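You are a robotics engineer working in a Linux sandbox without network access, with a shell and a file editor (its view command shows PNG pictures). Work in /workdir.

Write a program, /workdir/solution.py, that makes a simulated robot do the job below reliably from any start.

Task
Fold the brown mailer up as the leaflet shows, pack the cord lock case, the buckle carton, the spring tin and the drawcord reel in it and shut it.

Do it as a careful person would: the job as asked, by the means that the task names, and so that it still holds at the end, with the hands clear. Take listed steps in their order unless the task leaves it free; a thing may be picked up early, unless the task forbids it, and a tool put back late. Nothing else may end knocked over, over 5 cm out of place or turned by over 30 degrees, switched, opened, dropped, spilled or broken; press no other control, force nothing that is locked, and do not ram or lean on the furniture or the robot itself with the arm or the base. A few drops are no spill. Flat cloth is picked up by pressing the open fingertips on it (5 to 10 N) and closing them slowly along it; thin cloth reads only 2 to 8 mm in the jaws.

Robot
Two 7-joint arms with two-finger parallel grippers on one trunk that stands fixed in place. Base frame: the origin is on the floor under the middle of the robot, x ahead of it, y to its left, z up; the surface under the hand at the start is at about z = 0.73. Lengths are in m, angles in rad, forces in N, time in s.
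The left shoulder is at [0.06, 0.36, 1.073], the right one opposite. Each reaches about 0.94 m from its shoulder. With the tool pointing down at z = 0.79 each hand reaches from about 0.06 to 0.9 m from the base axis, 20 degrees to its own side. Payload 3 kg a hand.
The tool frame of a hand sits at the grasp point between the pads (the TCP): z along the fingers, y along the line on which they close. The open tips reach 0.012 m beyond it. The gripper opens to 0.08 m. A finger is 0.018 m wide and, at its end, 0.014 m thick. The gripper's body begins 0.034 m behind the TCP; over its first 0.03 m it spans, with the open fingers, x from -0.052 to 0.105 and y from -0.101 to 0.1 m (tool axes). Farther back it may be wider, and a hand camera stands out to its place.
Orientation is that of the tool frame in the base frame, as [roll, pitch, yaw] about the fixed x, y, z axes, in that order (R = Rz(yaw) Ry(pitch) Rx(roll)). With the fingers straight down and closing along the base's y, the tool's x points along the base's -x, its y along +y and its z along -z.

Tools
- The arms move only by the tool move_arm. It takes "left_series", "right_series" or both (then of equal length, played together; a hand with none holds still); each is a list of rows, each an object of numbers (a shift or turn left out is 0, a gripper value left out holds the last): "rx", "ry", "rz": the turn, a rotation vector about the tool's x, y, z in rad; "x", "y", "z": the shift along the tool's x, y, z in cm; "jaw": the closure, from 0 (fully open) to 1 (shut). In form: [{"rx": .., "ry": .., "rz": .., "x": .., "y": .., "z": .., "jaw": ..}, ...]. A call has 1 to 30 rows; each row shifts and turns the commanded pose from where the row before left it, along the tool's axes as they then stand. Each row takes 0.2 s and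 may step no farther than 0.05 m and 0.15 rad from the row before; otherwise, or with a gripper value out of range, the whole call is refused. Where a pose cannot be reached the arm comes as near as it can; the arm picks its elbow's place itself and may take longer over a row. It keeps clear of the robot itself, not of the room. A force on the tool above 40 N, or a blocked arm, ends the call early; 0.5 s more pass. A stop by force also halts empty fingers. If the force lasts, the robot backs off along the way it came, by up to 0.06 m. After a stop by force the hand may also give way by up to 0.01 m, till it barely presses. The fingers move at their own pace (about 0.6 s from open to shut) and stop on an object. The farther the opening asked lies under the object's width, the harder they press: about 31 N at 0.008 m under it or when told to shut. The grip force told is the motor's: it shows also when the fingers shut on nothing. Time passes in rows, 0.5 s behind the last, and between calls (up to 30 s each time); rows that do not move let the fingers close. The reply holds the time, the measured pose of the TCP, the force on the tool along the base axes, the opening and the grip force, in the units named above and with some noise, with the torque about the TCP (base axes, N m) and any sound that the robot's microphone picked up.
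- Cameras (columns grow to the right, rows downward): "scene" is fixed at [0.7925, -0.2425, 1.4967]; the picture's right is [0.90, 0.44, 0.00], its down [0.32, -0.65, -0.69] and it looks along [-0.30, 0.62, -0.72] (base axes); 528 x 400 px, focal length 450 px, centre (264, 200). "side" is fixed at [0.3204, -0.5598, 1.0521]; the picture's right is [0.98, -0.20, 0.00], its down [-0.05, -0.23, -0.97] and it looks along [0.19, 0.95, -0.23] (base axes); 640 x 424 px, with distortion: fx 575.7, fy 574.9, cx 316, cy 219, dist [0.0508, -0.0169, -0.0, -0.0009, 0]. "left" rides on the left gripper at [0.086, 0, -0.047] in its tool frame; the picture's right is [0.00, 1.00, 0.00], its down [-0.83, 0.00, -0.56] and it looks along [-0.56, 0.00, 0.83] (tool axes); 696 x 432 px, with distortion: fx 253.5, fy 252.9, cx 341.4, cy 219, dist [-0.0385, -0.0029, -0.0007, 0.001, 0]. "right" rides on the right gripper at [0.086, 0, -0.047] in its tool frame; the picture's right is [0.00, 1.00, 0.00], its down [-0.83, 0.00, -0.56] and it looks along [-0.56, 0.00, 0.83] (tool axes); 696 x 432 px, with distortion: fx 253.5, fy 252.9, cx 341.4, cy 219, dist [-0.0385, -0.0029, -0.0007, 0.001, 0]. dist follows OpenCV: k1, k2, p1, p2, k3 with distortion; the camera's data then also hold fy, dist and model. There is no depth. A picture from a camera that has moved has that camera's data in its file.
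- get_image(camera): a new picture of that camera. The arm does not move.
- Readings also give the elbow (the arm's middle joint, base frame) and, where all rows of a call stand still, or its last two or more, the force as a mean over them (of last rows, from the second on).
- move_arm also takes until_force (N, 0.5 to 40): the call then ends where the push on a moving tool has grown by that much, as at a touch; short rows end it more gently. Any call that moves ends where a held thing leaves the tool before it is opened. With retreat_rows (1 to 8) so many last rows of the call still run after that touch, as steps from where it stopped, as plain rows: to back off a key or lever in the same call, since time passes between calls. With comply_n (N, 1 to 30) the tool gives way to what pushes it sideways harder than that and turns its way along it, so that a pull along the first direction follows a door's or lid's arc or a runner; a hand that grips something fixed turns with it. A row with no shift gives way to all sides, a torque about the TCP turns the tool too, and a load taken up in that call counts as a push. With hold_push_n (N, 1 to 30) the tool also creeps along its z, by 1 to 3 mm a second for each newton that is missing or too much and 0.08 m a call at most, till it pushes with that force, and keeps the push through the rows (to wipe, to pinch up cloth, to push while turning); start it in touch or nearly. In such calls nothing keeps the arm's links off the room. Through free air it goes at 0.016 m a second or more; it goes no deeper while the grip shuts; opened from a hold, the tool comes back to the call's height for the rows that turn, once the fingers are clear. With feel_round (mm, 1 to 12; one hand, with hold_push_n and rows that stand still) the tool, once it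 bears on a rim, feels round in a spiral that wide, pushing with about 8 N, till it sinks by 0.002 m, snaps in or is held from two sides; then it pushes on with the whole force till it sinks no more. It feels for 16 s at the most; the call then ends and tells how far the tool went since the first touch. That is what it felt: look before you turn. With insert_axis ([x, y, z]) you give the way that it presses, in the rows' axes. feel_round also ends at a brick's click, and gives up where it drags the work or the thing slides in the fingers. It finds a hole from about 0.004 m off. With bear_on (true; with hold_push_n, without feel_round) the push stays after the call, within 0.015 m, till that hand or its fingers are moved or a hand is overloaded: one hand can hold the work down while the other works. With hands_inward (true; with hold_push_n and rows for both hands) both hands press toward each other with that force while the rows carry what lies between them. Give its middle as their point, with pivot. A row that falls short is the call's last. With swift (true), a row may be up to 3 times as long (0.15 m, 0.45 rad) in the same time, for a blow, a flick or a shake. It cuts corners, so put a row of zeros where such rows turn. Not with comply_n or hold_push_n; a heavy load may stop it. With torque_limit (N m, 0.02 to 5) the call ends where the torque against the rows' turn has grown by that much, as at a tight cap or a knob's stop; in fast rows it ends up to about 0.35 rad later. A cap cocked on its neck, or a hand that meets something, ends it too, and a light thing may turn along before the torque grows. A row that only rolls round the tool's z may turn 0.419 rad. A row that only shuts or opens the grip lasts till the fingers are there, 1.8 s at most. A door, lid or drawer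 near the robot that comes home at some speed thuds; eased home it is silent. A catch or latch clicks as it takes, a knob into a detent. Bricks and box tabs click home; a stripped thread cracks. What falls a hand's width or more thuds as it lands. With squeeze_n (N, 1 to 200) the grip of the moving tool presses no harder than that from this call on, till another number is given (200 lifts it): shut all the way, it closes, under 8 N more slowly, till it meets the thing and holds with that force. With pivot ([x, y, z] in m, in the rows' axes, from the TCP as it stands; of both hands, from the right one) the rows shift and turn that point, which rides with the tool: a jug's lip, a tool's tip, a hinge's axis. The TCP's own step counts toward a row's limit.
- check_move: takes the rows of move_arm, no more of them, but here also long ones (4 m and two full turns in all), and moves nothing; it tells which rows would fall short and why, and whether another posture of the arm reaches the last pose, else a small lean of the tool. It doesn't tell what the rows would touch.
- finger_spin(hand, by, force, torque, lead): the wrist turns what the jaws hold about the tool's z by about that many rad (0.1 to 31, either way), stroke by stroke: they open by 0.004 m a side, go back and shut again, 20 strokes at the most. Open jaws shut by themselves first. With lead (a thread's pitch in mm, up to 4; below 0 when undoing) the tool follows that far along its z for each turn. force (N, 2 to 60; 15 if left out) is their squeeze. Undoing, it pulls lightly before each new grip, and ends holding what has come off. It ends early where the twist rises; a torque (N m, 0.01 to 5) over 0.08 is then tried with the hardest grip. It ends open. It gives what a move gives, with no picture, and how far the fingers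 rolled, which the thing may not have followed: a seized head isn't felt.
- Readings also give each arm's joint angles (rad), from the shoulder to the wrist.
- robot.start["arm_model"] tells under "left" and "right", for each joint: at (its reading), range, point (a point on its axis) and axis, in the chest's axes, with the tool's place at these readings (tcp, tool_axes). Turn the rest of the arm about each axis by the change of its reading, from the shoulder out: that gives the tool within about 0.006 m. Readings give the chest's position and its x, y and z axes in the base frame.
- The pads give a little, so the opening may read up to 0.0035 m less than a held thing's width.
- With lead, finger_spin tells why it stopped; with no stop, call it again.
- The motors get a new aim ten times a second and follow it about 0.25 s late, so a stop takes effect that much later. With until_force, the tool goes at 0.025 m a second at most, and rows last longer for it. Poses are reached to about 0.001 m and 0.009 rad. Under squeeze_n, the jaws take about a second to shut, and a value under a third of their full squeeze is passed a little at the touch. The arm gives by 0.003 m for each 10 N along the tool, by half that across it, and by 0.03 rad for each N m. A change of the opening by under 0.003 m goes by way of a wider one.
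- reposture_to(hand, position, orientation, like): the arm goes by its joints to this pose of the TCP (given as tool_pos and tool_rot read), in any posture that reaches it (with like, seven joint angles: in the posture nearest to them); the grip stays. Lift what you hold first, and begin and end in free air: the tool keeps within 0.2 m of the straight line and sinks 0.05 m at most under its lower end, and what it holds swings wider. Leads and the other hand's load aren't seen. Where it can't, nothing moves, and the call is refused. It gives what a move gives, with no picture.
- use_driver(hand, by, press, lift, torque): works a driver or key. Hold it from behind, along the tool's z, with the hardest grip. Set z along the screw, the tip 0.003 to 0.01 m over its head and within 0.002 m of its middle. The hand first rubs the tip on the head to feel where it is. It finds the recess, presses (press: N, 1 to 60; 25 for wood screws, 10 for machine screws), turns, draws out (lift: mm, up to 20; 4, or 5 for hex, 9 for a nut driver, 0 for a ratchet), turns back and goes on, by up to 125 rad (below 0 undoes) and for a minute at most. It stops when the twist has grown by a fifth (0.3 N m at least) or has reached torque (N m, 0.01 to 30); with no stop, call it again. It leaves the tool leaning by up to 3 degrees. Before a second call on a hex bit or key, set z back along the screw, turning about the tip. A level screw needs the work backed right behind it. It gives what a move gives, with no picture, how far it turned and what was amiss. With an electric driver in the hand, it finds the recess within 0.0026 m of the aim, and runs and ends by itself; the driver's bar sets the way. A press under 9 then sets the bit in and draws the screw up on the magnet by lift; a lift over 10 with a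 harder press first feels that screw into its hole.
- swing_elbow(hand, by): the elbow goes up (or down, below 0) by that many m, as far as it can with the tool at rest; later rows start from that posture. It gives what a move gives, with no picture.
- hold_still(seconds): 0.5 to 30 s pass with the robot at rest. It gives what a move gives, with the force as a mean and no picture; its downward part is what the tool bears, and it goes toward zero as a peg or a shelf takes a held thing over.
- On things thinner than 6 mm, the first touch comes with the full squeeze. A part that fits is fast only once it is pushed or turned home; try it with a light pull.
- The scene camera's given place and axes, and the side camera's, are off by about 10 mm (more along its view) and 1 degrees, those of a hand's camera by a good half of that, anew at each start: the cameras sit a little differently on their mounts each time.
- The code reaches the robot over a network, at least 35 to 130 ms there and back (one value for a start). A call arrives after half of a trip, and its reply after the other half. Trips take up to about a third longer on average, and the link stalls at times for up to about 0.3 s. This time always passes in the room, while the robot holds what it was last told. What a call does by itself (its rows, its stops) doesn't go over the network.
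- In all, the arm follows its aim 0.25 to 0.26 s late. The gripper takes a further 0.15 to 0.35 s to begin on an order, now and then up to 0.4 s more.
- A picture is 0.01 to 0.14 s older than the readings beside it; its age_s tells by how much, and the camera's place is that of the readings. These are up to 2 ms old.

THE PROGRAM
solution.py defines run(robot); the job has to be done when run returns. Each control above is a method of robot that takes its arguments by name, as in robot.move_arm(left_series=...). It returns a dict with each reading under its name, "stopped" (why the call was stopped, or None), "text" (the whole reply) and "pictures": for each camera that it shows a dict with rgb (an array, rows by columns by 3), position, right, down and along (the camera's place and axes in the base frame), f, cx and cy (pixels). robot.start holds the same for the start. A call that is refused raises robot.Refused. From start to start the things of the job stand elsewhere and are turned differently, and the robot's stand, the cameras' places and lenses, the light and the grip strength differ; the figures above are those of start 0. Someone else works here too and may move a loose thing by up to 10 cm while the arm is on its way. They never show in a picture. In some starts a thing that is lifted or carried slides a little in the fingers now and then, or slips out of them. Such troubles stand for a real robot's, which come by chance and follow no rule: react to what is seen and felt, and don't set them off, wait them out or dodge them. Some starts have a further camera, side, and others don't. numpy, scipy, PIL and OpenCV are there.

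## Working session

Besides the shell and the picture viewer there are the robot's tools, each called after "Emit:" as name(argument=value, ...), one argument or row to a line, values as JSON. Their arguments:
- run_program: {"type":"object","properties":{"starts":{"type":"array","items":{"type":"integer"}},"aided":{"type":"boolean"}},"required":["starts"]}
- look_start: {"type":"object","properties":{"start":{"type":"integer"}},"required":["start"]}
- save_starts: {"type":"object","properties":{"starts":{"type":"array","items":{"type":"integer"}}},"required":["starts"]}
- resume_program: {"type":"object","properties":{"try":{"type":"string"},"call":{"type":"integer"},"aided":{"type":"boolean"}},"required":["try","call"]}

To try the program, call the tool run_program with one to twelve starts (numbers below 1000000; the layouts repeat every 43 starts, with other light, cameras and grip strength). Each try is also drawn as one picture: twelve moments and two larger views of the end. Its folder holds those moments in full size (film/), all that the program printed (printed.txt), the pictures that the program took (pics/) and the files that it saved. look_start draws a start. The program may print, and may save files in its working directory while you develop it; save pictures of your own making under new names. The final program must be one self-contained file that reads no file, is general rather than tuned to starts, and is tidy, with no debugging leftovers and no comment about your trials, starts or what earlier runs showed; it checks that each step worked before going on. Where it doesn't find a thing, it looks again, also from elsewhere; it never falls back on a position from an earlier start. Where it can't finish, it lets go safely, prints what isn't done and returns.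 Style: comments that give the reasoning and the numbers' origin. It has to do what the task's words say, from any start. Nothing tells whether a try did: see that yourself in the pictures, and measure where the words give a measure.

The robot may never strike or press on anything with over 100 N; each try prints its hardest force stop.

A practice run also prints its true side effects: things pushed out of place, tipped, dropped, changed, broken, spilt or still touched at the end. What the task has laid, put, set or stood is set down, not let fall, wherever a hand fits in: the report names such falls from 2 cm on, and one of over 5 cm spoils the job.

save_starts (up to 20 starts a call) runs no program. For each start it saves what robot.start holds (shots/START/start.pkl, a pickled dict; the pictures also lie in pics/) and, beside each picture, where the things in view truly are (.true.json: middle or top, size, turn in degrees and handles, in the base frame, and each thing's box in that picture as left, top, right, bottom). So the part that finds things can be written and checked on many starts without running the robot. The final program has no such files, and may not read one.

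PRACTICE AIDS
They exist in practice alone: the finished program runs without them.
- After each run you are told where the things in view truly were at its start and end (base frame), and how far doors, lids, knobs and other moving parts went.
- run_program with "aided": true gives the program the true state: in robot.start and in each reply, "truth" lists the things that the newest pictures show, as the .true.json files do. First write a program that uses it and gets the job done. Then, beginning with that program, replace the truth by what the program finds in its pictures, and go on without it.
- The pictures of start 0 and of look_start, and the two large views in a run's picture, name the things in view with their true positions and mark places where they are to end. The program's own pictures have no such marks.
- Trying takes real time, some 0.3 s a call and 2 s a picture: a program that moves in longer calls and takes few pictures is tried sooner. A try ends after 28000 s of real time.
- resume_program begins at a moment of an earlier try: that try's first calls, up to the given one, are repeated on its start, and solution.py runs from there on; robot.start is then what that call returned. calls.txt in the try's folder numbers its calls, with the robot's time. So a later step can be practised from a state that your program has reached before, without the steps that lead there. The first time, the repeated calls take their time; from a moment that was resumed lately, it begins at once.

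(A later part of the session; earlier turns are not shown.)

```bash
cd /workdir; cat src/h_run.py src/e_bot.py; cat dev/build.sh; cat dev/x_inj2.py
```

```text
# ---------------------------------------------------------------- the job

STEPS = [('finding the things', survey),
         ('making room', make_room),
         ('raising the front wall', raise_front),
         ('bending the back crease', tip_up_base),
         ('raising the back wall', raise_back),
         ('folding in the left ears', lambda bot: prepare_side(bot, 'left')),
         ('folding in the right ears', lambda bot: prepare_side(bot, 'right')),
         ('rolling in the right wall', roll_right),
         ('rolling in the left wall', roll_left),
         *[(f'packing the {name}', lambda bot, name=name: pack(bot, name)) for name in PACKING],
         ('bending the tuck', bend_tuck),
         ('bending the left wing', lambda bot: bend_wing(bot, 'left')),
         ('bending the right wing', lambda bot: bend_wing(bot, 'right')),
         ('shutting the lid', shut_lid)]
ATTEMPTS = 6


def achieve(bot, name, step):
    """Tries a step till its checks pass; before each new attempt the hands let go and the mailer is found anew."""
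    bot.leeway = 20
    for attempt in range(ATTEMPTS):
        try:
            if attempt and bot.place:
                bot.look_from_both_sides()
            step(bot)
            return True
        except (Trouble, bot.robot.Refused) as trouble:
            print(f'{name}: {trouble}')
            bot.let_go()
            if isinstance(trouble, OutOfReach):
                bot.leeway = 7
    return False


def run(robot):
    bot = Bot(robot)
    for number, (name, step) in enumerate(STEPS):
        if not achieve(bot, name, step):
            print('Not done:', ', '.join(name for name, _ in STEPS[number:]))
            return
    print('The mailer is folded, packed and shut.')


# ---------------------------------------------------------------- hands and eyes together

ROOM = {'x': 0, 'y': 0, 'yaw': 0}  # the base frame, as a frame of work
FITS = 0.6  # a right fit has at least this share of the mailer's outline on an edge in the picture


def distance(a, b):
    return np.hypot(a['x'] - b['x'], a['y'] - b['y'])


def near(a, b, reach, turn):
    return distance(a, b) < reach and abs(wrap(a['yaw'] - b['yaw'])) < turn


def fit_mailer(shots, state, loose, doubt):
    """The state that fits the shots, and how well. The loose creases may be 5 degrees off, those in doubt more."""
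    spread = {**dict.fromkeys(loose, 5), 'x': 12, 'y': 12, 'yaw': 4, **doubt}
    fit = fine_fit(shots, state, spread)
    if doubt or fit[1] < 0.8:
        # A wall that leans toward the camera looks much like one that leans away, so the state that is
        # expected stands unless another fits clearly better.
        other = fine_fit(shots, rough_fit(shots, state, {k: v / 2 for k, v in spread.items()}, 3)[0], spread)
        if other[1] > fit[1] + 0.03 or overlap(shots, other[0]) > overlap(shots, fit[0]) + 60:
            fit = other
    if fit[1] < FITS:
        # Someone may have moved it by 100 mm.
        shifts = range(-120, 121, 30)
        starts = [{**state, 'x': state['x'] + x, 'y': state['y'] + y, 'yaw': state['yaw'] + yaw}
                  for x in shifts for y in shifts for yaw in range(-45, 46, 15)]
        for start in sorted(starts, key=lambda start: -overlap(shots, start))[:3]:
            start = rough_fit(shots, start, {'x': 16, 'y': 16, 'yaw': 8}, 3)[0]
            fit = max(fit, fine_fit(shots, rough_fit(shots, start, spread, 3)[0], spread), key=lambda fit: fit[1])
    return fit


class Bot(Hands):
    """Keeps track of the mailer, the items and what each hand holds."""

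    def __init__(self, robot):
        super().__init__(robot)
        self.mount = {hand: np.zeros(6) for hand in OTHER}
        self.casts = {hand: [] for hand in OTHER}
        self.state, self.items, self.holding, self.packed = None, {}, {}, []
        self.settled = set()  # creases that are held in place or hidden, and so no longer looked for
        self.first_place = self.place = None
        self.leeway = 20  # how far the mailer may lie from its place of work

    def shot(self, hand, picture=None):
        picture = picture or self.robot.get_image(camera=hand)['pictures'][hand]
        (p, R), half = self.measured(hand), self.width(hand) / 2
        fingers = [(p + R @ vec(0, side * (half + y), z), radius)
                   for side in (-1, 1) for y, z, radius in ((7, 3, 19), (10, -14, 21), (14, -30, 24))]
        centres, radii = self.balls(OTHER[hand])
        return Shot(picture, self.mount[hand], self.casts[hand], fingers + list(zip(centres[0], radii)))

    def expect(self, values):
        self.state = {**self.state, **values}
        # A swing may sink by 50 mm, and the fingertips are to pass 20 mm above the card.
        self.high = max(200, in_room(CORNERS, self.state)[:, 2].max() - TABLE + TIP + 70)

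    def settle(self, angles):
        self.expect(angles)
        self.settled.update(angles)

    def loose(self):
        return [name for name in self.state if name in PANELS and name not in self.settled]

    def look(self, hands, doubt=None):
        """Finds the mailer anew with these hands' cameras; their frames of work follow it."""
        state, share = fit_mailer([self.shot(hand) for hand in hands], self.state, self.loose(), doubt or {})
        if share < FITS:
            raise Trouble('the mailer does not look as it should')
        self.expect(state)
        for hand in hands:
            self.set_frame(hand, state)

    def check(self, hand, creases):
        """Looks whether the creases rest as they should; each comes with its usual, least and greatest angle."""
        self.expect({name: angles[0] for name, angles in creases.items()})
        self.look([hand], {name: 30 for name in creases})
        for name, (_, least, greatest) in creases.items():
            if not least < self.state[name] < greatest:
                raise Trouble(f'the {name} stands at {self.state[name]:.0f} degrees')

    def clear_for(self, hand, way):
        """Parks the other hand if it is idle and in the way."""
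        other = OTHER[hand]
        if other not in self.holding and self.plan(hand, way, self.balls(other))[1] > self.plan(hand, way)[1] + 1:
            self.park(other, self.sweep(hand, way))

    def approach(self, hand, way, leave_room=None):
        """Takes the hand to the way's start, with a last look from above it."""
        self.release(hand)
        self.set_frame(hand, self.state)
        self.clear_for(hand, way)
        self.swing(hand, way, leave_room)
        before = self.state
        self.look([hand])
        if not near(before, self.state, 20, 6):
            raise Trouble('the mailer has moved')
        self.go(hand, way[:1])

    def park(self, hand, leave_room=None):
        """Draws the hand back to its own side."""
        self.release(hand)
        self.set_frame(hand, ROOM)
        y = min(480, self.room.wall - 150) if hand == 'left' else -380
        ways = [[(vec(x, y, z), down(camera))] for x, z, camera in ((320, 380, -X), (330, 560, -X), (640, 420, -X))]
        others = self.balls(OTHER[hand])
        self.swing(hand, min(ways, key=lambda way: self.plan(hand, way, others, leave_room)[1]), leave_room)

    def release(self, hand):
        """Takes the push off a held wall, opens and backs off along the fingers."""
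        held = self.holding.pop(hand, None)
        if held:
            p, R = self.pose(hand)
            # A side wall that is not seated uncurls, and would hook on a finger that stayed near.
            opening = 80 if held == 'side wall' else min(80, max(50, self.width(hand) + 14))
            self.go(hand, [(p + 5 * Z, R, opening)] * 4 + [backed_off((p + 5 * Z, R))], step=25)

    def set_down(self, hand):
        """What the jaws hold aloft is lowered to where it was gripped, or till it bears on something."""
        p, R = self.pose(hand)
        if self.width(hand) > 1.5 and self.reply[hand + '_finger_force'] > 5 and p[2] > self.gripped_at[hand] + 10:
            with suppress(Trouble):
                self.go(hand, [(vec(p[0], p[1], self.gripped_at[hand]), R)], step=10, again=0, until_force=8)

    def let_go(self):
        """Frees both hands, whatever they were at."""
        for hand in OTHER:
            try:
                self.set_down(hand)
                if self.pose(hand)[0][2] < self.high - 1:
                    self.holding.setdefault(hand, 'something')
                self.release(hand)
                self.rise(hand)
            except (Trouble, self.robot.Refused):
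                self.take_aim(OTHER)

    def look_from_both_sides(self):
        for hand in OTHER:
            self.set_frame(hand, self.place)
            way = on_side(SIDE[hand], [(vec(200, -10, 310), down(X))])
            self.clear_for(hand, way)
            self.swing(hand, way)
        self.look(OTHER, dict.fromkeys(self.loose(), 30))

    # ---- the items

    def table_area(self):
        return self.room.edge, 950, self.place['y'] - 150, self.room.wall

    def spot(self, name, shots, area):
        """Notes the item's place, if any of the shots shows it."""
        found = [find_item(name, shot, self.room, self.state, area) for shot in shots]
        found = [item for item in found if item]
        if found:
            self.items[name] = max(found, key=lambda item: item['score'])
        return bool(found)

    def search(self, name):
        """Looks for the item from one place after another."""
        self.release('left')
        self.set_frame('left', ROOM)
        x, y = self.room.edge, self.room.wall
        for place, camera in (((x + 130, y - 200), -X), ((x + 300, y - 130), Y), ((x + 300, y - 300), -Y),
                              ((x + 130, y - 450), -X)):
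            way = [(vec(*place, 310), down(camera))]
            self.clear_for('left', way)
            self.swing('left', way)
            if self.spot(name, [self.shot('left')], self.table_area()):
                return
        raise Trouble(f'the {name} is nowhere to be seen')


def survey(bot):
    """Finds the blank, the room and the items, and sets the hand cameras right.

    A camera's offset on its mount turns with the hand, so views from opposite sides tell it.
    """
    shots = [bot.shot(hand) for hand in OTHER]
    blank = find_blank(shots)
    if blank is None:
        raise Trouble('no blank in sight')
    bot.room = Room(shots, blank)
    middle = vec(blank['x'] - 54 * sin(blank['yaw']), blank['y'] + 54 * cos(blank['yaw']), 0)
    middle = np.minimum(middle, vec(min(510, bot.room.foot(middle[1]) - 200), 130, 0))  # within both arms' reach
    for hand, offset, camera in (('right', vec(0, 60, 310), Y), ('right', vec(0, -90, 220), -Y),
                                 ('right', vec(-30, -300, 310), -Y), ('left', vec(0, 90, 220), Y),
                                 ('left', vec(0, -10, 310), -Y)):
        bot.set_frame(hand, ROOM)
        bot.swing(hand, [(middle + offset, down(camera))])
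        shots.append(bot.shot(hand))
    bot.swing('left', [(vec(bot.room.edge + 150, bot.room.wall - 210, 310), down(-X))])
    shots.append(bot.shot('left'))
    blank, share = find_blank(shots[2:]) or blank, 0
    for _ in range(2):
        blank, share = fine_fit(shots, blank, {'x': 50, 'y': 50, 'yaw': 20}, list(bot.mount.values()))
    if share < 0.75:
        for mount in bot.mount.values():
            mount[:] = 0
        raise Trouble('the views of the blank do not agree')
    bot.state, bot.room = blank, Room(shots, blank)
    # The mailer is worked on with its lid away from the robot, 520 mm from the wall: that leaves the left arm
    # and the items their room. The arms have most play 490 mm ahead. Lying flat it needs 335 mm to the leaflet.
    y = bot.room.wall - 520
    foot = bot.room.foot(y + vec(-130, -60, 0, 60, 130)).min()
    x = min(max(490, bot.room.edge + 135), foot - 200)
    bot.place = {'x': x, 'y': y, 'yaw': -90}
    bot.first_place = {**bot.place, 'x': min(max(420, bot.room.edge + 35), foot - 335)}
    for name in ITEMS:
        if not bot.spot(name, [shots[0], shots[-1]], bot.table_area()):
            bot.search(name)
#!/bin/bash
# [SLOW="{'expr':(chunk,[cams])}"] build.sh final | LAST AID ATTEMPTS [run step]
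cd /workdir
if [ "$1" = final ]; then cat src/[a-z]_*.py > solution.py; else
python3 - "$@" <<'P'
import sys,glob,os,pickle
a=sys.argv[1:]; t=open('dev/tail.py').read()
for k,v in dict(LAST=a[0],AID=a[1],ATTEMPTS=a[2],RESUME=repr((a[3],int(a[4]))) if len(a)>3 else 'None',SLOW=os.environ.get('SLOW','{}'),EXTRA=open(os.environ['EXTRA']).read() if 'EXTRA' in os.environ else '').items(): t=t.replace(f'__{k}__',v)
open('solution.py','w').write(''.join(open(f).read() for f in sorted(glob.glob('src/[a-z]_*.py')))+t)
if len(a)>3:
    L=pickle.load(open(f'runs/{a[3]}/log.pkl','rb')); n=len(open(f'runs/{a[3]}/calls.txt').read().strip().split('\n'))
    last=int([l for l in open(f'runs/{a[3]}/dbg.txt') if '=== end' in l][-1].split(']')[0][1:]); n=int(open(f'runs/{a[3]}/calls.txt').read().strip().split('\n')[-1].split()[0])
    print('resume at call',n-last+L['marks'][int(a[4])]['n'])
P
fi
python3 -m py_compile solution.py

POS={0: (448, 131, -64), 1: (407, 123, -76), 2: (510, 26, -126), 3: (573, 222, 127), 4: (500, 119, -157), 5: (419, 108, -68), 6: (447, 231, -178), 7: (448, 136, -129), 8: (416, 180, -114), 9: (499, 141, -46), 10: (393, 119, -79), 11: (592, 103, 160), 12: (372, 156, -92), 13: (483, 67, -59), 14: (445, 42, -105), 15: (559, 171, 37), 16: (457, 111, 151), 17: (532, 79, -78), 18: (334, 74, -91), 19: (561, 145, -144), 20: (464, 171, -118), 21: (497, 201, -149), 22: (480, 83, -106), 23: (490, 133, -97), 24: (426, 24, -117), 25: (576, 192, -145), 26: (431, 149, -72), 27: (461, 128, -147), 28: (497, 129, -98), 29: (566, 79, -153), 30: (456, 84, -53), 31: (478, 167, -109), 32: (492, 31, -87), 33: (571, 129, -99), 34: (552, 150, -81), 35: (527, 53, -159), 36: (588, 97, -178), 37: (550, 130, -69), 38: (539, 151, 162), 39: (427, 137, -32), 40: (438, 76, 142), 41: (464, 125, 144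), 42: (490, 55, -160)}
PLAN={8: {'right': 1, 'lid': 92}, 9: {'left': 1, 'lid': 80}, 10: {'right': 1, 'drawcord reel': -45}, 11: {'left': 1, 'lid': 88}, 12: {'lid': 75}, 13: {'right': 1, 'left': 1}, 14: {'lid': 96}}
INJ={}
_survey=survey
def survey2(bot):
    _survey(bot); s=bot.state
    n=min(POS,key=lambda n:np.hypot(POS[n][0]-s['x'],POS[n][1]-s['y'])+abs(wrap(POS[n][2]-s['yaw']))); INJ.update(PLAN.get(n,{})); dbg('[0] layout',n,INJ)
STEPS[0]=(STEPS[0][0],survey2)
_seat=seat_wall
def seat_wall(bot,hand,y):
    if INJ.pop(hand,None):
        bot.go(hand,on_side(SIDE[hand],[straddle(*p,y) for p in ((52,33,45),(57,28,40),(62,24,35),(67,22,30))]),step=4)
        bot.go(hand,on_side(SIDE[hand],[straddle(50,24,60,y)]*3+[straddle(50,80,60,y)]),step=10)
        raise Trouble('INJECTED curl')
    _seat(bot,hand,y)
_put=put_in
def put_in(bot,name,x,y):
    if name not in INJ: return _put(bot,name,x,y)
    go=bot.go
    def cut(hand,way,**kw):
        if sys._getframe(1).f_code.co_name=='put_in' and len(way)==6:
            xd=INJ.pop(name); go(hand,way[:4]+[fingers(xd,-22,85)],step=35); go(hand,[fingers(xd,-22,85,80)]*3); raise Trouble('INJECTED drop')
        return go(hand,way,**kw)
    bot.go=cut
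    try: _put(bot,name,x,y)
    finally: del bot.go
_fallen=fallen_in
def fallen_in(*a):
    r=_fallen(*a); dbg('[0] fallen_in',r and np.round(r)); return r

_tuck=tuck_in; _on_tuck=on_tuck
def tuck_in(bot):
    global on_tuck
    kind=INJ.pop('lid',None)
    if not kind: return _tuck(bot)
    dbg('[0] INJECTED lid',kind)
    on_tuck=lambda x,slope,tuck,face:_on_tuck(x,slope,min(tuck,kind),face)
    try: _tuck(bot)
    finally: on_tuck=_on_tuck
INJ['right']=1
```

```bash
cd /workdir; cat src/d_arm.py; cat dev/allm.sh; grep -n "def \|LAST\|environ" dev/mock2.py
```

```text
# ---------------------------------------------------------------- the arms

OTHER = {'left': 'right', 'right': 'left'}
SIDE = {'left': -1, 'right': 1}  # the side of the mailer that each hand works on
TIP = 12.2  # the fingertips reach this far beyond the TCP; they are 18 wide and 13.5 thick

# The hand as balls in the tool frame (x, y, z, radius): body, camera, wrist and, last, three for the fingers.
HAND = np.array([(0, y, z, r) for y in (-78, -40, 0, 40, 78) for z, r in ((-54, 26), (-78, 31))]
                + [(94, 0, -59, 22), (60, 0, -78, 12), (-40, 0, -60, 22), (0, -68, -122, 30), (0, 90, -100, 20)]
                + [(0, 0, -125, 48), (0, 0, -170, 50), (0, 0, -215, 55), (0, 0, -250, 50)]
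                + [(0, 0, -8, 22), (0, -45, -12, 22), (0, 45, -12, 22)], float)
# The balls on the arm: three on its column, two on its shoulder, then upper arm, elbow, forearm and wrist.
LINK_RADII = vec(85, 72, 72, 72, 72, 70, 70, 85, 80, 65, 60, 50, 55, 55, 45, 45, 60)
UPPER_ARM, WRIST, FLANGE, FINGERS = 5, 12, 17, -3  # where these parts begin among an arm's balls


def hand_balls(p, R):
    return p[:, None] + HAND[:, :3] @ R.transpose(0, 2, 1), HAND[:, 3]


def some(balls, first, end):
    return balls[0][:, first:end], balls[1][first:end]


def damped_step(Jt, error):
    return (Jt @ np.linalg.solve(Jt.transpose(0, 2, 1) @ Jt + 4e-4 * np.eye(6), error[:, :, None]))[:, :, 0]


class Arm:
    """One arm's kinematics in the base frame, for many postures (rows of joint angles) at once."""

    def __init__(self, model, chest, chest_axes):
        C = np.array(chest_axes).T
        self.zero = np.array(model['at'])
        self.low, self.high = np.array(model['range']).T
        self.points, self.tcp = ((np.array(model[key]) @ C.T + chest) * 1000 for key in ('point', 'tcp'))
        self.axes = np.array([unit(C @ axis) for axis in model['axis']])
        self.tool = Rotation.from_matrix(C @ np.array(model['tool_axes']).T).as_matrix()
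        self.skew = np.array([np.cross(np.eye(3), axis) for axis in self.axes])

    def forward(self, q):
        """The tool's position and axes, and each joint's point and axis."""
        angles = (q - self.zero)[:, :, None, None]
        turns = np.eye(3) + np.sin(angles) * self.skew + (1 - np.cos(angles)) * (self.skew @ self.skew)
        R, t, points, directions = np.broadcast_to(np.eye(3), (len(q), 3, 3)), np.zeros((len(q), 3)), [], []
        for i in range(7):
            points.append(R @ self.points[i] + t)
            directions.append(R @ self.axes[i])
            R = R @ turns[:, i]
            t = points[-1] - R @ self.points[i]
        return R @ self.tcp + t, R @ self.tool, np.stack(points, 1), np.stack(directions, 1)

    def solve(self, q, p, R, rounds=4):
        """Damped least squares toward the pose; returns the postures and how far each stays off (mm)."""
        for k in range(rounds + 1):
            at, turned, points, directions = self.forward(q)
            error = np.hstack([(p - at) / 1000, Rotation.from_matrix(R @ turned.transpose(0, 2, 1)).as_rotvec()])
            if k == rounds or np.abs(error).max() < 2e-4:
                break
            Jt = np.concatenate([np.cross(directions, (at[:, None] - points) / 1000), directions], 2)
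            change = damped_step(Jt, error)
            # A joint at the end of its range is left out, so that the others make up for it.
            stuck = np.where(change > 0, q >= self.high, q <= self.low)
            if stuck.any():
                change = damped_step(Jt * ~stuck[:, :, None], error)
            q = np.clip(q + change / np.maximum(1, 2 * np.abs(change).max(1, keepdims=True)), self.low, self.high)
        return q, 1000 * np.linalg.norm(error[:, :3], axis=1) + 100 * np.linalg.norm(error[:, 3:], axis=1)

    def postures(self, p, R):
        """Different postures that reach the pose, from seeds with the elbow swung round and the wrist turned."""
        x, y, _ = p - self.points[0]
        bearing = np.arctan2(y, x) * self.axes[0][2]
        seeds = [[bearing + swing, 0.3, -0.8 * swing, 2.0, 0, 0.8, wrist]
                 for swing in np.arange(-1.6, 1.7, 0.4) for wrist in (-2.9, -0.8, 1.3)]
        q, error = self.solve(np.clip(seeds, self.low, self.high), p, R, 25)
        kept = []
        for posture in q[error < 0.5]:
            if all(np.abs(posture - other).max() > 0.15 for other in kept):
                kept.append(posture)
        return np.array(kept).reshape(-1, 7)

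    def balls(self, q):
        """The arm's links, from the shoulder on, and the hand."""
        p, R, points, directions = self.forward(q.reshape(-1, 7))
        shoulder, elbow, wrist = points[:, 1], points[:, 3], points[:, 5]
        forearm = directions[:, 4] * np.sign(np.sum(directions[:, 4] * (wrist - elbow), 1))[:, None]
        links = [shoulder - below * Z for below in (290, 200, 110)] + [shoulder + s * directions[:, 1] for s in (-65, 65)]
        links += [(shoulder + points[:, 2]) / 2, points[:, 2], elbow + 45 * directions[:, 3], elbow - 45 * directions[:, 3],
                  wrist - 280 * forearm, wrist - 200 * forearm, wrist - 170 * forearm - 55 * directions[:, 5]]
        links += [wrist - back * forearm + aside * directions[:, 5] for back in (0, 100) for aside in (-55, 55)] + [wrist]
        centres, radii = hand_balls(p, R)
        return np.concatenate([np.stack(links, 1), centres], 1), np.r_[LINK_RADII, radii]

    def own_clearance(self, balls):
        """The least distance from the trunk, of the links from the table and of the hand from the shoulder."""
        centres, radii = balls
        trunk = np.hypot(centres[:, :, 0] + 30, centres[:, :, 1]) - 40 - radii
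        table = centres[:, :, 2] - TABLE - 20 - radii
        shoulder = np.linalg.norm(centres - vec(*self.points[0, :2], 1000), axis=2) - 90 - radii
        return np.hstack([trunk[:, UPPER_ARM:], table[:, UPPER_ARM:FLANGE], shoulder[:, WRIST:]]).min(1)


UNREACHABLE = 150  # the cost of a way that no posture can follow


def passed(start, goal):
    """The postures that a swing passes, for each row of starts and goals."""
    return start[:, None] + (goal - start)[:, None] * np.linspace(0.06, 0.94, 19)[:, None]


class Hands:
    """Moves the hands along waypoints, which are given in each hand's own frame of work."""

    def __init__(self, robot):
        self.robot, self.reply = robot, robot.start
        start = robot.start
        self.arm = {hand: Arm(start['arm_model'][hand], start['chest position'], start['chest axes']) for hand in OTHER}
        # Rows are steps from the commanded pose, so that pose is kept track of.
        self.aim = {hand: self.measured(hand) for hand in OTHER}
        self.came_from = dict(self.aim)  # where the last swing ended: a way out if the hand is held up
        self.frame = {hand: (np.eye(3), TABLE * Z) for hand in OTHER}
        self.room = None
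        self.high = 200  # the height at which the hands travel
        self.gripped_at = dict.fromkeys(OTHER, np.inf)  # the height at which the jaws last gripped
        self.clicks = 0
        self.shunned = {hand: [] for hand in OTHER}  # postures in which the arm was held up

    # ---- readings

    def measured(self, hand):
        return (np.array(self.reply[hand + '_tool_pos']) * 1000,
                Rotation.from_euler('xyz', self.reply[hand + '_tool_rot']).as_matrix())

    def joints(self, hand):
        return np.array([self.reply[hand + '_joint angles']])

    def balls(self, hand):
        return self.arm[hand].balls(self.joints(hand))

    def width(self, hand):
        return self.reply[hand + '_width'] * 1000

    def force(self, hand):
        return self.frame[hand][0].T @ self.reply[hand + '_ft_force']

    def to_base(self, hand, waypoint):
        R, t = self.frame[hand]
        return t + R @ waypoint[0], R @ waypoint[1]

    def to_frame(self, hand, pose):
        R, t = self.frame[hand]
        return R.T @ (pose[0] - t), R.T @ pose[1]

    def pose(self, hand):
        return self.to_frame(hand, self.aim[hand])

    def short(self, hand):
        """How far the hand is held back from its commanded place."""
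        return self.to_frame(hand, self.measured(hand))[0] - self.pose(hand)[0]

    def set_frame(self, hand, place):
        self.frame[hand] = rot(Z, place['yaw']), vec(place['x'], place['y'], TABLE)

    # ---- straight moves

    def rows(self, ways, step, turn):
        """For each row: the number of the waypoint it leads to, each hand's row, and where the hands then are."""
        rows, at = [], {hand: self.aim[hand] for hand in ways}
        for number, waypoints in enumerate(zip(*ways.values())):
            goals = [self.to_base(hand, waypoint) for hand, waypoint in zip(ways, waypoints)]
            count = max(len(between(at[hand], goal, step, turn)) for hand, goal in zip(ways, goals))
            for poses in zip(*[between(at[hand], goal, step, turn, count) for hand, goal in zip(ways, goals)]):
                row = {}
                for hand, waypoint, pose in zip(ways, waypoints, poses):
                    (p, R), at[hand] = at[hand], pose
                    values = np.r_[R.T @ (pose[0] - p) / 10, Rotation.from_matrix(R.T @ pose[1]).as_rotvec()]
                    row[hand] = dict(zip(('x', 'y', 'z', 'rx', 'ry', 'rz'), values.tolist()))
                    if len(waypoint) > 2 and waypoint[2] is not None:
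                        row[hand]['jaw'] = float(np.clip(1 - waypoint[2] / 80, 0, 1))
                rows.append((number, row, dict(at)))
        return rows

    def together(self, ways, step=45, turn=0.145, again=2, **options):
        """Moves each given hand along its way, at most step mm and turn rad to a row."""
        rows = self.rows(ways, step, turn)
        while rows:
            count = 30
            if 'left' in ways and self.room:
                count = self.keep_elbow_off_wall([at['left'] for _, _, at in rows[:count]])
            part, rows = rows[:count], rows[count:]
            self.reply = self.robot.move_arm(**{hand + '_series': [row[hand] for _, row, _ in part] for hand in ways},
                                             **options)
            self.clicks += self.reply['text'].count('click')
            self.aim.update(part[-1][2])
            if self.reply['stopped']:
                return self.after_stop(ways, part, step, turn, again, options)
        for hand in ways:
            if np.linalg.norm(self.short(hand)) > 17:
                self.take_aim(ways)
                self.shun([hand])
                raise Trouble(f'the {hand} hand fell short')

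    def keep_elbow_off_wall(self, poses):
        """The elbow drifts as the hand moves. Where it would meet the wall, it is first swung up and away.

        Returns how many of the poses the hand may go through before the elbow is checked again.
        """
        turns = Rotation.from_matrix([a[1].T @ b[1] for a, b in zip([self.aim['left']] + poses, poses)]).magnitude()
        for _ in range(6):
            q = self.joints('left')
            for pose in poses:
                q = np.vstack([q, self.arm['left'].solve(q[-1:], *pose)[0]])
            clearance = self.room.clearance(some(self.arm['left'].balls(q), UPPER_ARM, WRIST))
            margin = clearance[1:] - min(3, clearance[0] - 1)
            # With the wrist straight it may go another way than foreseen, by 150 mm for each rad that the hand turns.
            sure = margin > 150 * np.cumsum(turns * (np.abs(q[1:, 5]) < 0.25))
            if margin.min() > 0 and sure[0]:
                return np.cumprod(sure).sum()
            self.reply = self.robot.swing_elbow(hand='left', by=0.012)
        self.shun(['left'])
        raise Trouble('the left elbow would meet the wall')

    def shun(self, hands):
        for hand in hands:
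            self.shunned[hand].append(self.joints(hand))

    def take_aim(self, hands):
        self.aim.update({hand: self.measured(hand) for hand in hands})

    def after_stop(self, ways, part, step, turn, again, options):
        """A stop sets the commanded poses to where the hands are. A jolt passes, so the move is taken up again."""
        why, meant = self.reply['stopped'], dict(self.aim)
        self.take_aim(OTHER)
        if 'blocked' in why:
            self.shun(ways)
        # Card that gives way in the jaws is reported as having left them.
        gave_way = 'left the tool' in why and all(self.width(hand) > 1.5 for hand in OTHER if f'{hand} hand' in why)
        if not (again > 0 and 'force' in why or again > -4 and gave_way):
            raise Trouble(why)
        row = re.search(r'row (\d+)', why)
        number = min(part[:int(row[1])] if row else part,
                     key=lambda row: sum(np.linalg.norm(row[2][hand][0] - self.aim[hand][0]) for hand in ways))[0]
        for hand in set(OTHER) - set(ways):
            if np.linalg.norm(meant[hand][0] - self.aim[hand][0]) > 3:
                self.go(hand, [self.to_frame(hand, meant[hand])], step=4, again=0)
        self.together({hand: way[number:] for hand, way in ways.items()}, step, turn, again - 1, **options)

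    def go(self, hand, way, **options):
        self.together({hand: way}, **options)

    def grip(self, hand, opening, squeeze=200):
        self.go(hand, [(*self.pose(hand), opening)], squeeze_n=squeeze)
        self.gripped_at[hand] = self.pose(hand)[0][2]

    def shift(self, hand, *shifts, **options):
        p, R = self.pose(hand)
        self.go(hand, [(p + shift, R) for shift in np.cumsum(shifts, axis=0)], **options)

    def press(self, hand, newtons):
        """Sinks till the hand bears on the work with about this force; the arm gives by 1 mm for each 3 N or so."""
        for _ in range(4):
            missing = newtons - self.force(hand)[2]
            depth = min(5, missing / 3.3, 12 - self.short(hand)[2])
            if depth < 1:
                return
            self.shift(hand, -depth * Z, 0 * Z, step=2)

    def rise(self, hand):
        """Straight up, and upright once it is clear: leaning, the wrist might come too near the shoulder."""
        p, R = self.pose(hand)
        if p[2] < self.high - 1:
            way = [(vec(p[0], p[1], min(p[2] + 45, self.high)), R), self.over((p, R))]
            try:
                self.go(hand, way)
            except Trouble:
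                self.go(hand, way[1:] if self.give_way(OTHER[hand]) else [self.to_frame(hand, self.came_from[hand])])

    def give_way(self, hand):
        """If the hand is aloft and near the other arm, it moves off by 100 mm; tells whether it did."""
        (ours, radii), (theirs, sizes) = self.balls(hand), self.balls(OTHER[hand])
        apart = ours[0, WRIST:, None] - theirs[0]
        gaps = np.linalg.norm(apart, axis=2) - radii[WRIST:, None] - sizes
        if gaps.min() > 60 or self.pose(hand)[0][2] < self.high - 20:
            return False
        away = unit(apart.reshape(-1, 3)[gaps.argmin()] * vec(1, 1, 0))
        self.shift(hand, self.frame[hand][0].T @ (100 * away))
        return True

    def wait(self, seconds):
        self.reply = self.robot.hold_still(seconds=seconds)

    # ---- choosing postures
    # Straight moves keep the posture that they begin in, so each way begins with a swing to the
    # posture that follows it best: clear of the joints' limits, the room and the other arm.

    def over(self, waypoint):
        return vec(*waypoint[0][:2], max(self.high, waypoint[0][2])), upright(waypoint[1])

    def crowding(self, hand, q, others):
        """The cost of coming near anything, for each series of postures."""
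        balls = self.arm[hand].balls(q)
        cost = np.maximum(0, 20 - self.arm[hand].own_clearance(balls)) ** 2 / 60
        if self.room:
            # The robot keeps clear of itself, but not of the room.
            clearance = self.room.clearance(some(balls, UPPER_ARM, FINGERS))
            cost += np.maximum(0, 25 - clearance) ** 2 / 60 + UNREACHABLE * (clearance < -5)
        if others:
            # It stops at a gap of 5 mm or less between these balls.
            apart = gap(balls, others)
            cost += np.maximum(0, 40 - apart) ** 2 / 200 + 1.5 * np.maximum(0, 14 - apart)
        return cost.reshape(len(q), -1).max(1)

    def plan(self, hand, way, others=None, leave_room=None):
        """The best series of postures for the way, beginning and ending above it, and its cost.

        others: balls to keep clear of all the way; leave_room: balls that the other arm sweeps afterward.
        """
        arm, at = self.arm[hand], self.to_base(hand, self.over(way[0]))
        series = [arm.postures(*at)]
        if not len(series[0]):
            return None, np.inf
        cost = np.zeros(len(series[0]))
        ends = []
        for waypoint in [*way, backed_off(way[-1]), self.over(backed_off(way[-1]))]:
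            for at in between(at, self.to_base(hand, waypoint), 60, 0.25):
                q, error = arm.solve(series[-1], *at)
                cost = np.maximum(cost, np.where(error > 1, 30 * error, 0))
                series.append(q)
            ends.append(len(series) - 1)
        q, now = np.stack(series, 1), self.joints(hand)
        slack = np.minimum(q - arm.low, arm.high - q).min(1)
        cost += 200 * (np.maximum(0, 0.25 - slack) ** 2).sum(1)
        # A joint that jumps tells of a singular pose; the arm itself tends to keep its third joint near 0.
        cost += 20 * np.maximum(0, np.abs(np.diff(q, axis=1)).max((1, 2)) - 0.45) + 2 * np.abs(q[:, :, 2]).mean(1)
        # With the wrist straight, the elbow has to swing to turn the hand, and it is hard to tell how far.
        cost += 20 * np.maximum(0, 0.3 - np.abs(q[:, :, 5]).min(1))
        cost += 10 * sum(np.abs(q - bad).max(2).min(1) < 0.3 for bad in self.shunned[hand])
        # A crowded swing to the start counts for little, since a detour can be taken.
        cost += 0.2 * np.abs(q[:, 0] - now).max(1) + np.minimum(4, self.swing_cost(hand, now, q[:, 0], others)[0])
        cost += self.crowding(hand, q, others)
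        if leave_room:
            cost += self.crowding(hand, q[:, ends[-3], None], leave_room)
        return q[np.argmin(cost)], cost.min()

    def swing_cost(self, hand, start, goal, others):
        """For each row of starts and goals: the swing's cost, and the tool's least height on the way."""
        arm, q = self.arm[hand], passed(start, goal)
        p = arm.forward(q.reshape(-1, 7))[0].reshape(len(q), -1, 3) - TABLE * Z
        cost, lowest = self.crowding(hand, q, others), p[:, :, 2].min(1)
        if self.room:
            # Rather than let the tool sink by 50 mm or stray by 200, the robot takes a way of its own, some
            # 100 mm off this one. The postures looked at leave out the ends, and so show 3/4 of either.
            sinks = lowest < p[:, [0, -1], 2].min(1) - 37
            strays = np.linalg.norm(p[:, p.shape[1] // 2] - p[:, [0, -1]].mean(1), axis=1) > 150
            clearance = self.room.clearance(some(arm.balls(q), UPPER_ARM, FINGERS)).reshape(len(q), -1).min(1)
            cost += (sinks | strays) * np.maximum(0, 100 - clearance) / 5
        return cost, lowest

    def detour(self, hand, goal, others):
        """The postures to swing through: the goal, and before it one raised or turned aside if that gives more room."""
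        def best_of(vias):
            vias = np.clip(np.vstack(vias), arm.low + 0.1, arm.high - 0.1)
            costs, lowest = zip(self.swing_cost(hand, now, vias, others), self.swing_cost(hand, vias, goal, others))
            costs = 1 + np.hypot(*costs) + np.maximum(0, self.high - 30 - np.minimum(*lowest))
            return vias[np.argmin(costs)], costs.min()

        arm, now, goal = self.arm[hand], self.joints(hand), goal[None]
        direct = self.swing_cost(hand, now, goal, others)[0][0]
        if direct < 1.5:
            return goal
        aside = [now + share * (goal - now) + vec(turn, -lift, 0, bend, 0, 0, 0) for share in (0, 0.5, 1)
                 for turn in (-0.7, 0, 0.7) for lift in (-0.4, 0, 0.4, 0.8) for bend in (-0.5, 0, 0.4)]
        # Where only the elbow swings round, the tool sinks halfway; there it may just be lifted.
        halfway = passed(now, goal)[0, 5:14:2]
        p, R = arm.forward(halfway)[:2]
        via, cost = best_of(aside + [arm.solve(halfway, p + vec(50, 0, lift), R, 8)[0] for lift in (100, 160, 220, 280)])
        for size in (0.3, 0.3, 0.3, 0.15, 0.15, 0.15):
            if cost > 1.5:
                via, cost = best_of([via, via + size * np.eye(7), via - size * np.eye(7)])
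        if min(direct, cost) > UNREACHABLE:
            raise Trouble(f'the {hand} arm has no room to swing')
        return goal if direct < cost else np.vstack([via, goal])

    def swing(self, hand, way, leave_room=None):
        """Brings the hand above the way's start."""
        self.rise(hand)
        others = self.balls(OTHER[hand])
        series, cost = self.plan(hand, way, others, leave_room)
        if cost > UNREACHABLE:
            raise OutOfReach(f'the {hand} arm cannot reach')
        postures = self.detour(hand, series[0], others)
        for q, p, R in zip(postures, *self.arm[hand].forward(postures)[:2]):
            self.reply = self.robot.reposture_to(hand=hand, position=(p / 1000).tolist(), like=q.tolist(),
                                                 orientation=Rotation.from_matrix(R).as_euler('xyz').tolist())
            self.aim[hand] = self.came_from[hand] = p, R
            if self.reply['stopped']:
                self.take_aim(OTHER)
                raise Trouble(self.reply['stopped'])

    def sweep(self, hand, way):
        """The balls that the arm would sweep along the way."""
        q, _ = self.plan(hand, way)
        return None if q is None else self.arm[hand].balls(q)
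#!/bin/bash
cd /workdir/dev; S=${1:-1}; (python3 mock2.py $(seq 0 $((2*S)) 42) > /tmp/ma.txt 2>&1 &  python3 mock2.py $(seq $S $((2*S)) 42) > /tmp/mb.txt 2>&1; wait); cat /tmp/ma.txt /tmp/mb.txt | sort -n
3:os.environ['OMP_NUM_THREADS']=os.environ['OPENBLAS_NUM_THREADS']='1'
11:    def __init__(s,n):
15:    def reset(s): s.near={}; s.g=s.c=999; s.cost=0; s.slack=9; s.jump=0; s.swung=0; s.ring=(999,)
16:    def reply(s):
21:    def check(s):
23:        if os.environ.get('SL') and getattr(s,'step',0)==int(os.environ['SL']):
34:        if os.environ.get('LOW') and s.bot.place:
40:                P=np.vstack([P,HAND[:-3,:3]@R.T+p]); r_=np.r_[r_,HAND[:-3,3]]; k=P[:,2]-r_<TABLE+(25 if os.environ['LOW']=='1' else 45)
44:                    if (d[1]+rr>150 if os.environ['LOW']=='1' else d[1]-rr<-215): s.low.setdefault((s.step,f.f_code.co_name,h[0],int(rr)),[]).append(d)
51:    def move_arm(s,left_series=None,right_series=None,**kw):
61:    def reposture_to(s,hand,position,orientation,like):
65:    def swing_elbow(s,hand,by):
72:    def hold_still(s,seconds): s.t+=seconds; return s.reply()
75:    def plan(s,*a): r=super().plan(*a); s.lastcost=r[1]; return r
76:    def swing(s,hand,way,leave_room=None):
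85:    def shot(s,hand,picture=None): return super().shot(hand,s.robot.st['pictures'][hand]) if s.robot.t==0 else s.first[hand]
86:    def look(s,hands,doubt=None):
88:    def spot(s,name,shots,area):
91:    def width(s,hand):
95:def shift_item(bot,name,swept): bot.shifts+=name[0]; return _shift(bot,name,swept)
96:if os.environ.get('X'): exec(open(os.environ['X']).read())
100:    for i,(name,step) in enumerate(STEPS[:int(os.environ.get('LAST',99))+1]):
102:        if os.environ.get('FROM') and i==int(os.environ['FROM'].split(':')[1]):
103:            import pickle; m=pickle.load(open(f"/workdir/runs/{os.environ['FROM'].split(':')[0]}/log.pkl",'rb'))['marks'][i]; bot.room.__dict__=m['room']
106:        if os.environ.get('CURL') and i in(7,8): bot.expect(wall_angles('right' if i==7 else 'left',42,52,62))
107:        if os.environ.get('CURL') and i==16: bot.expect({'lid':55,'back':88})
```

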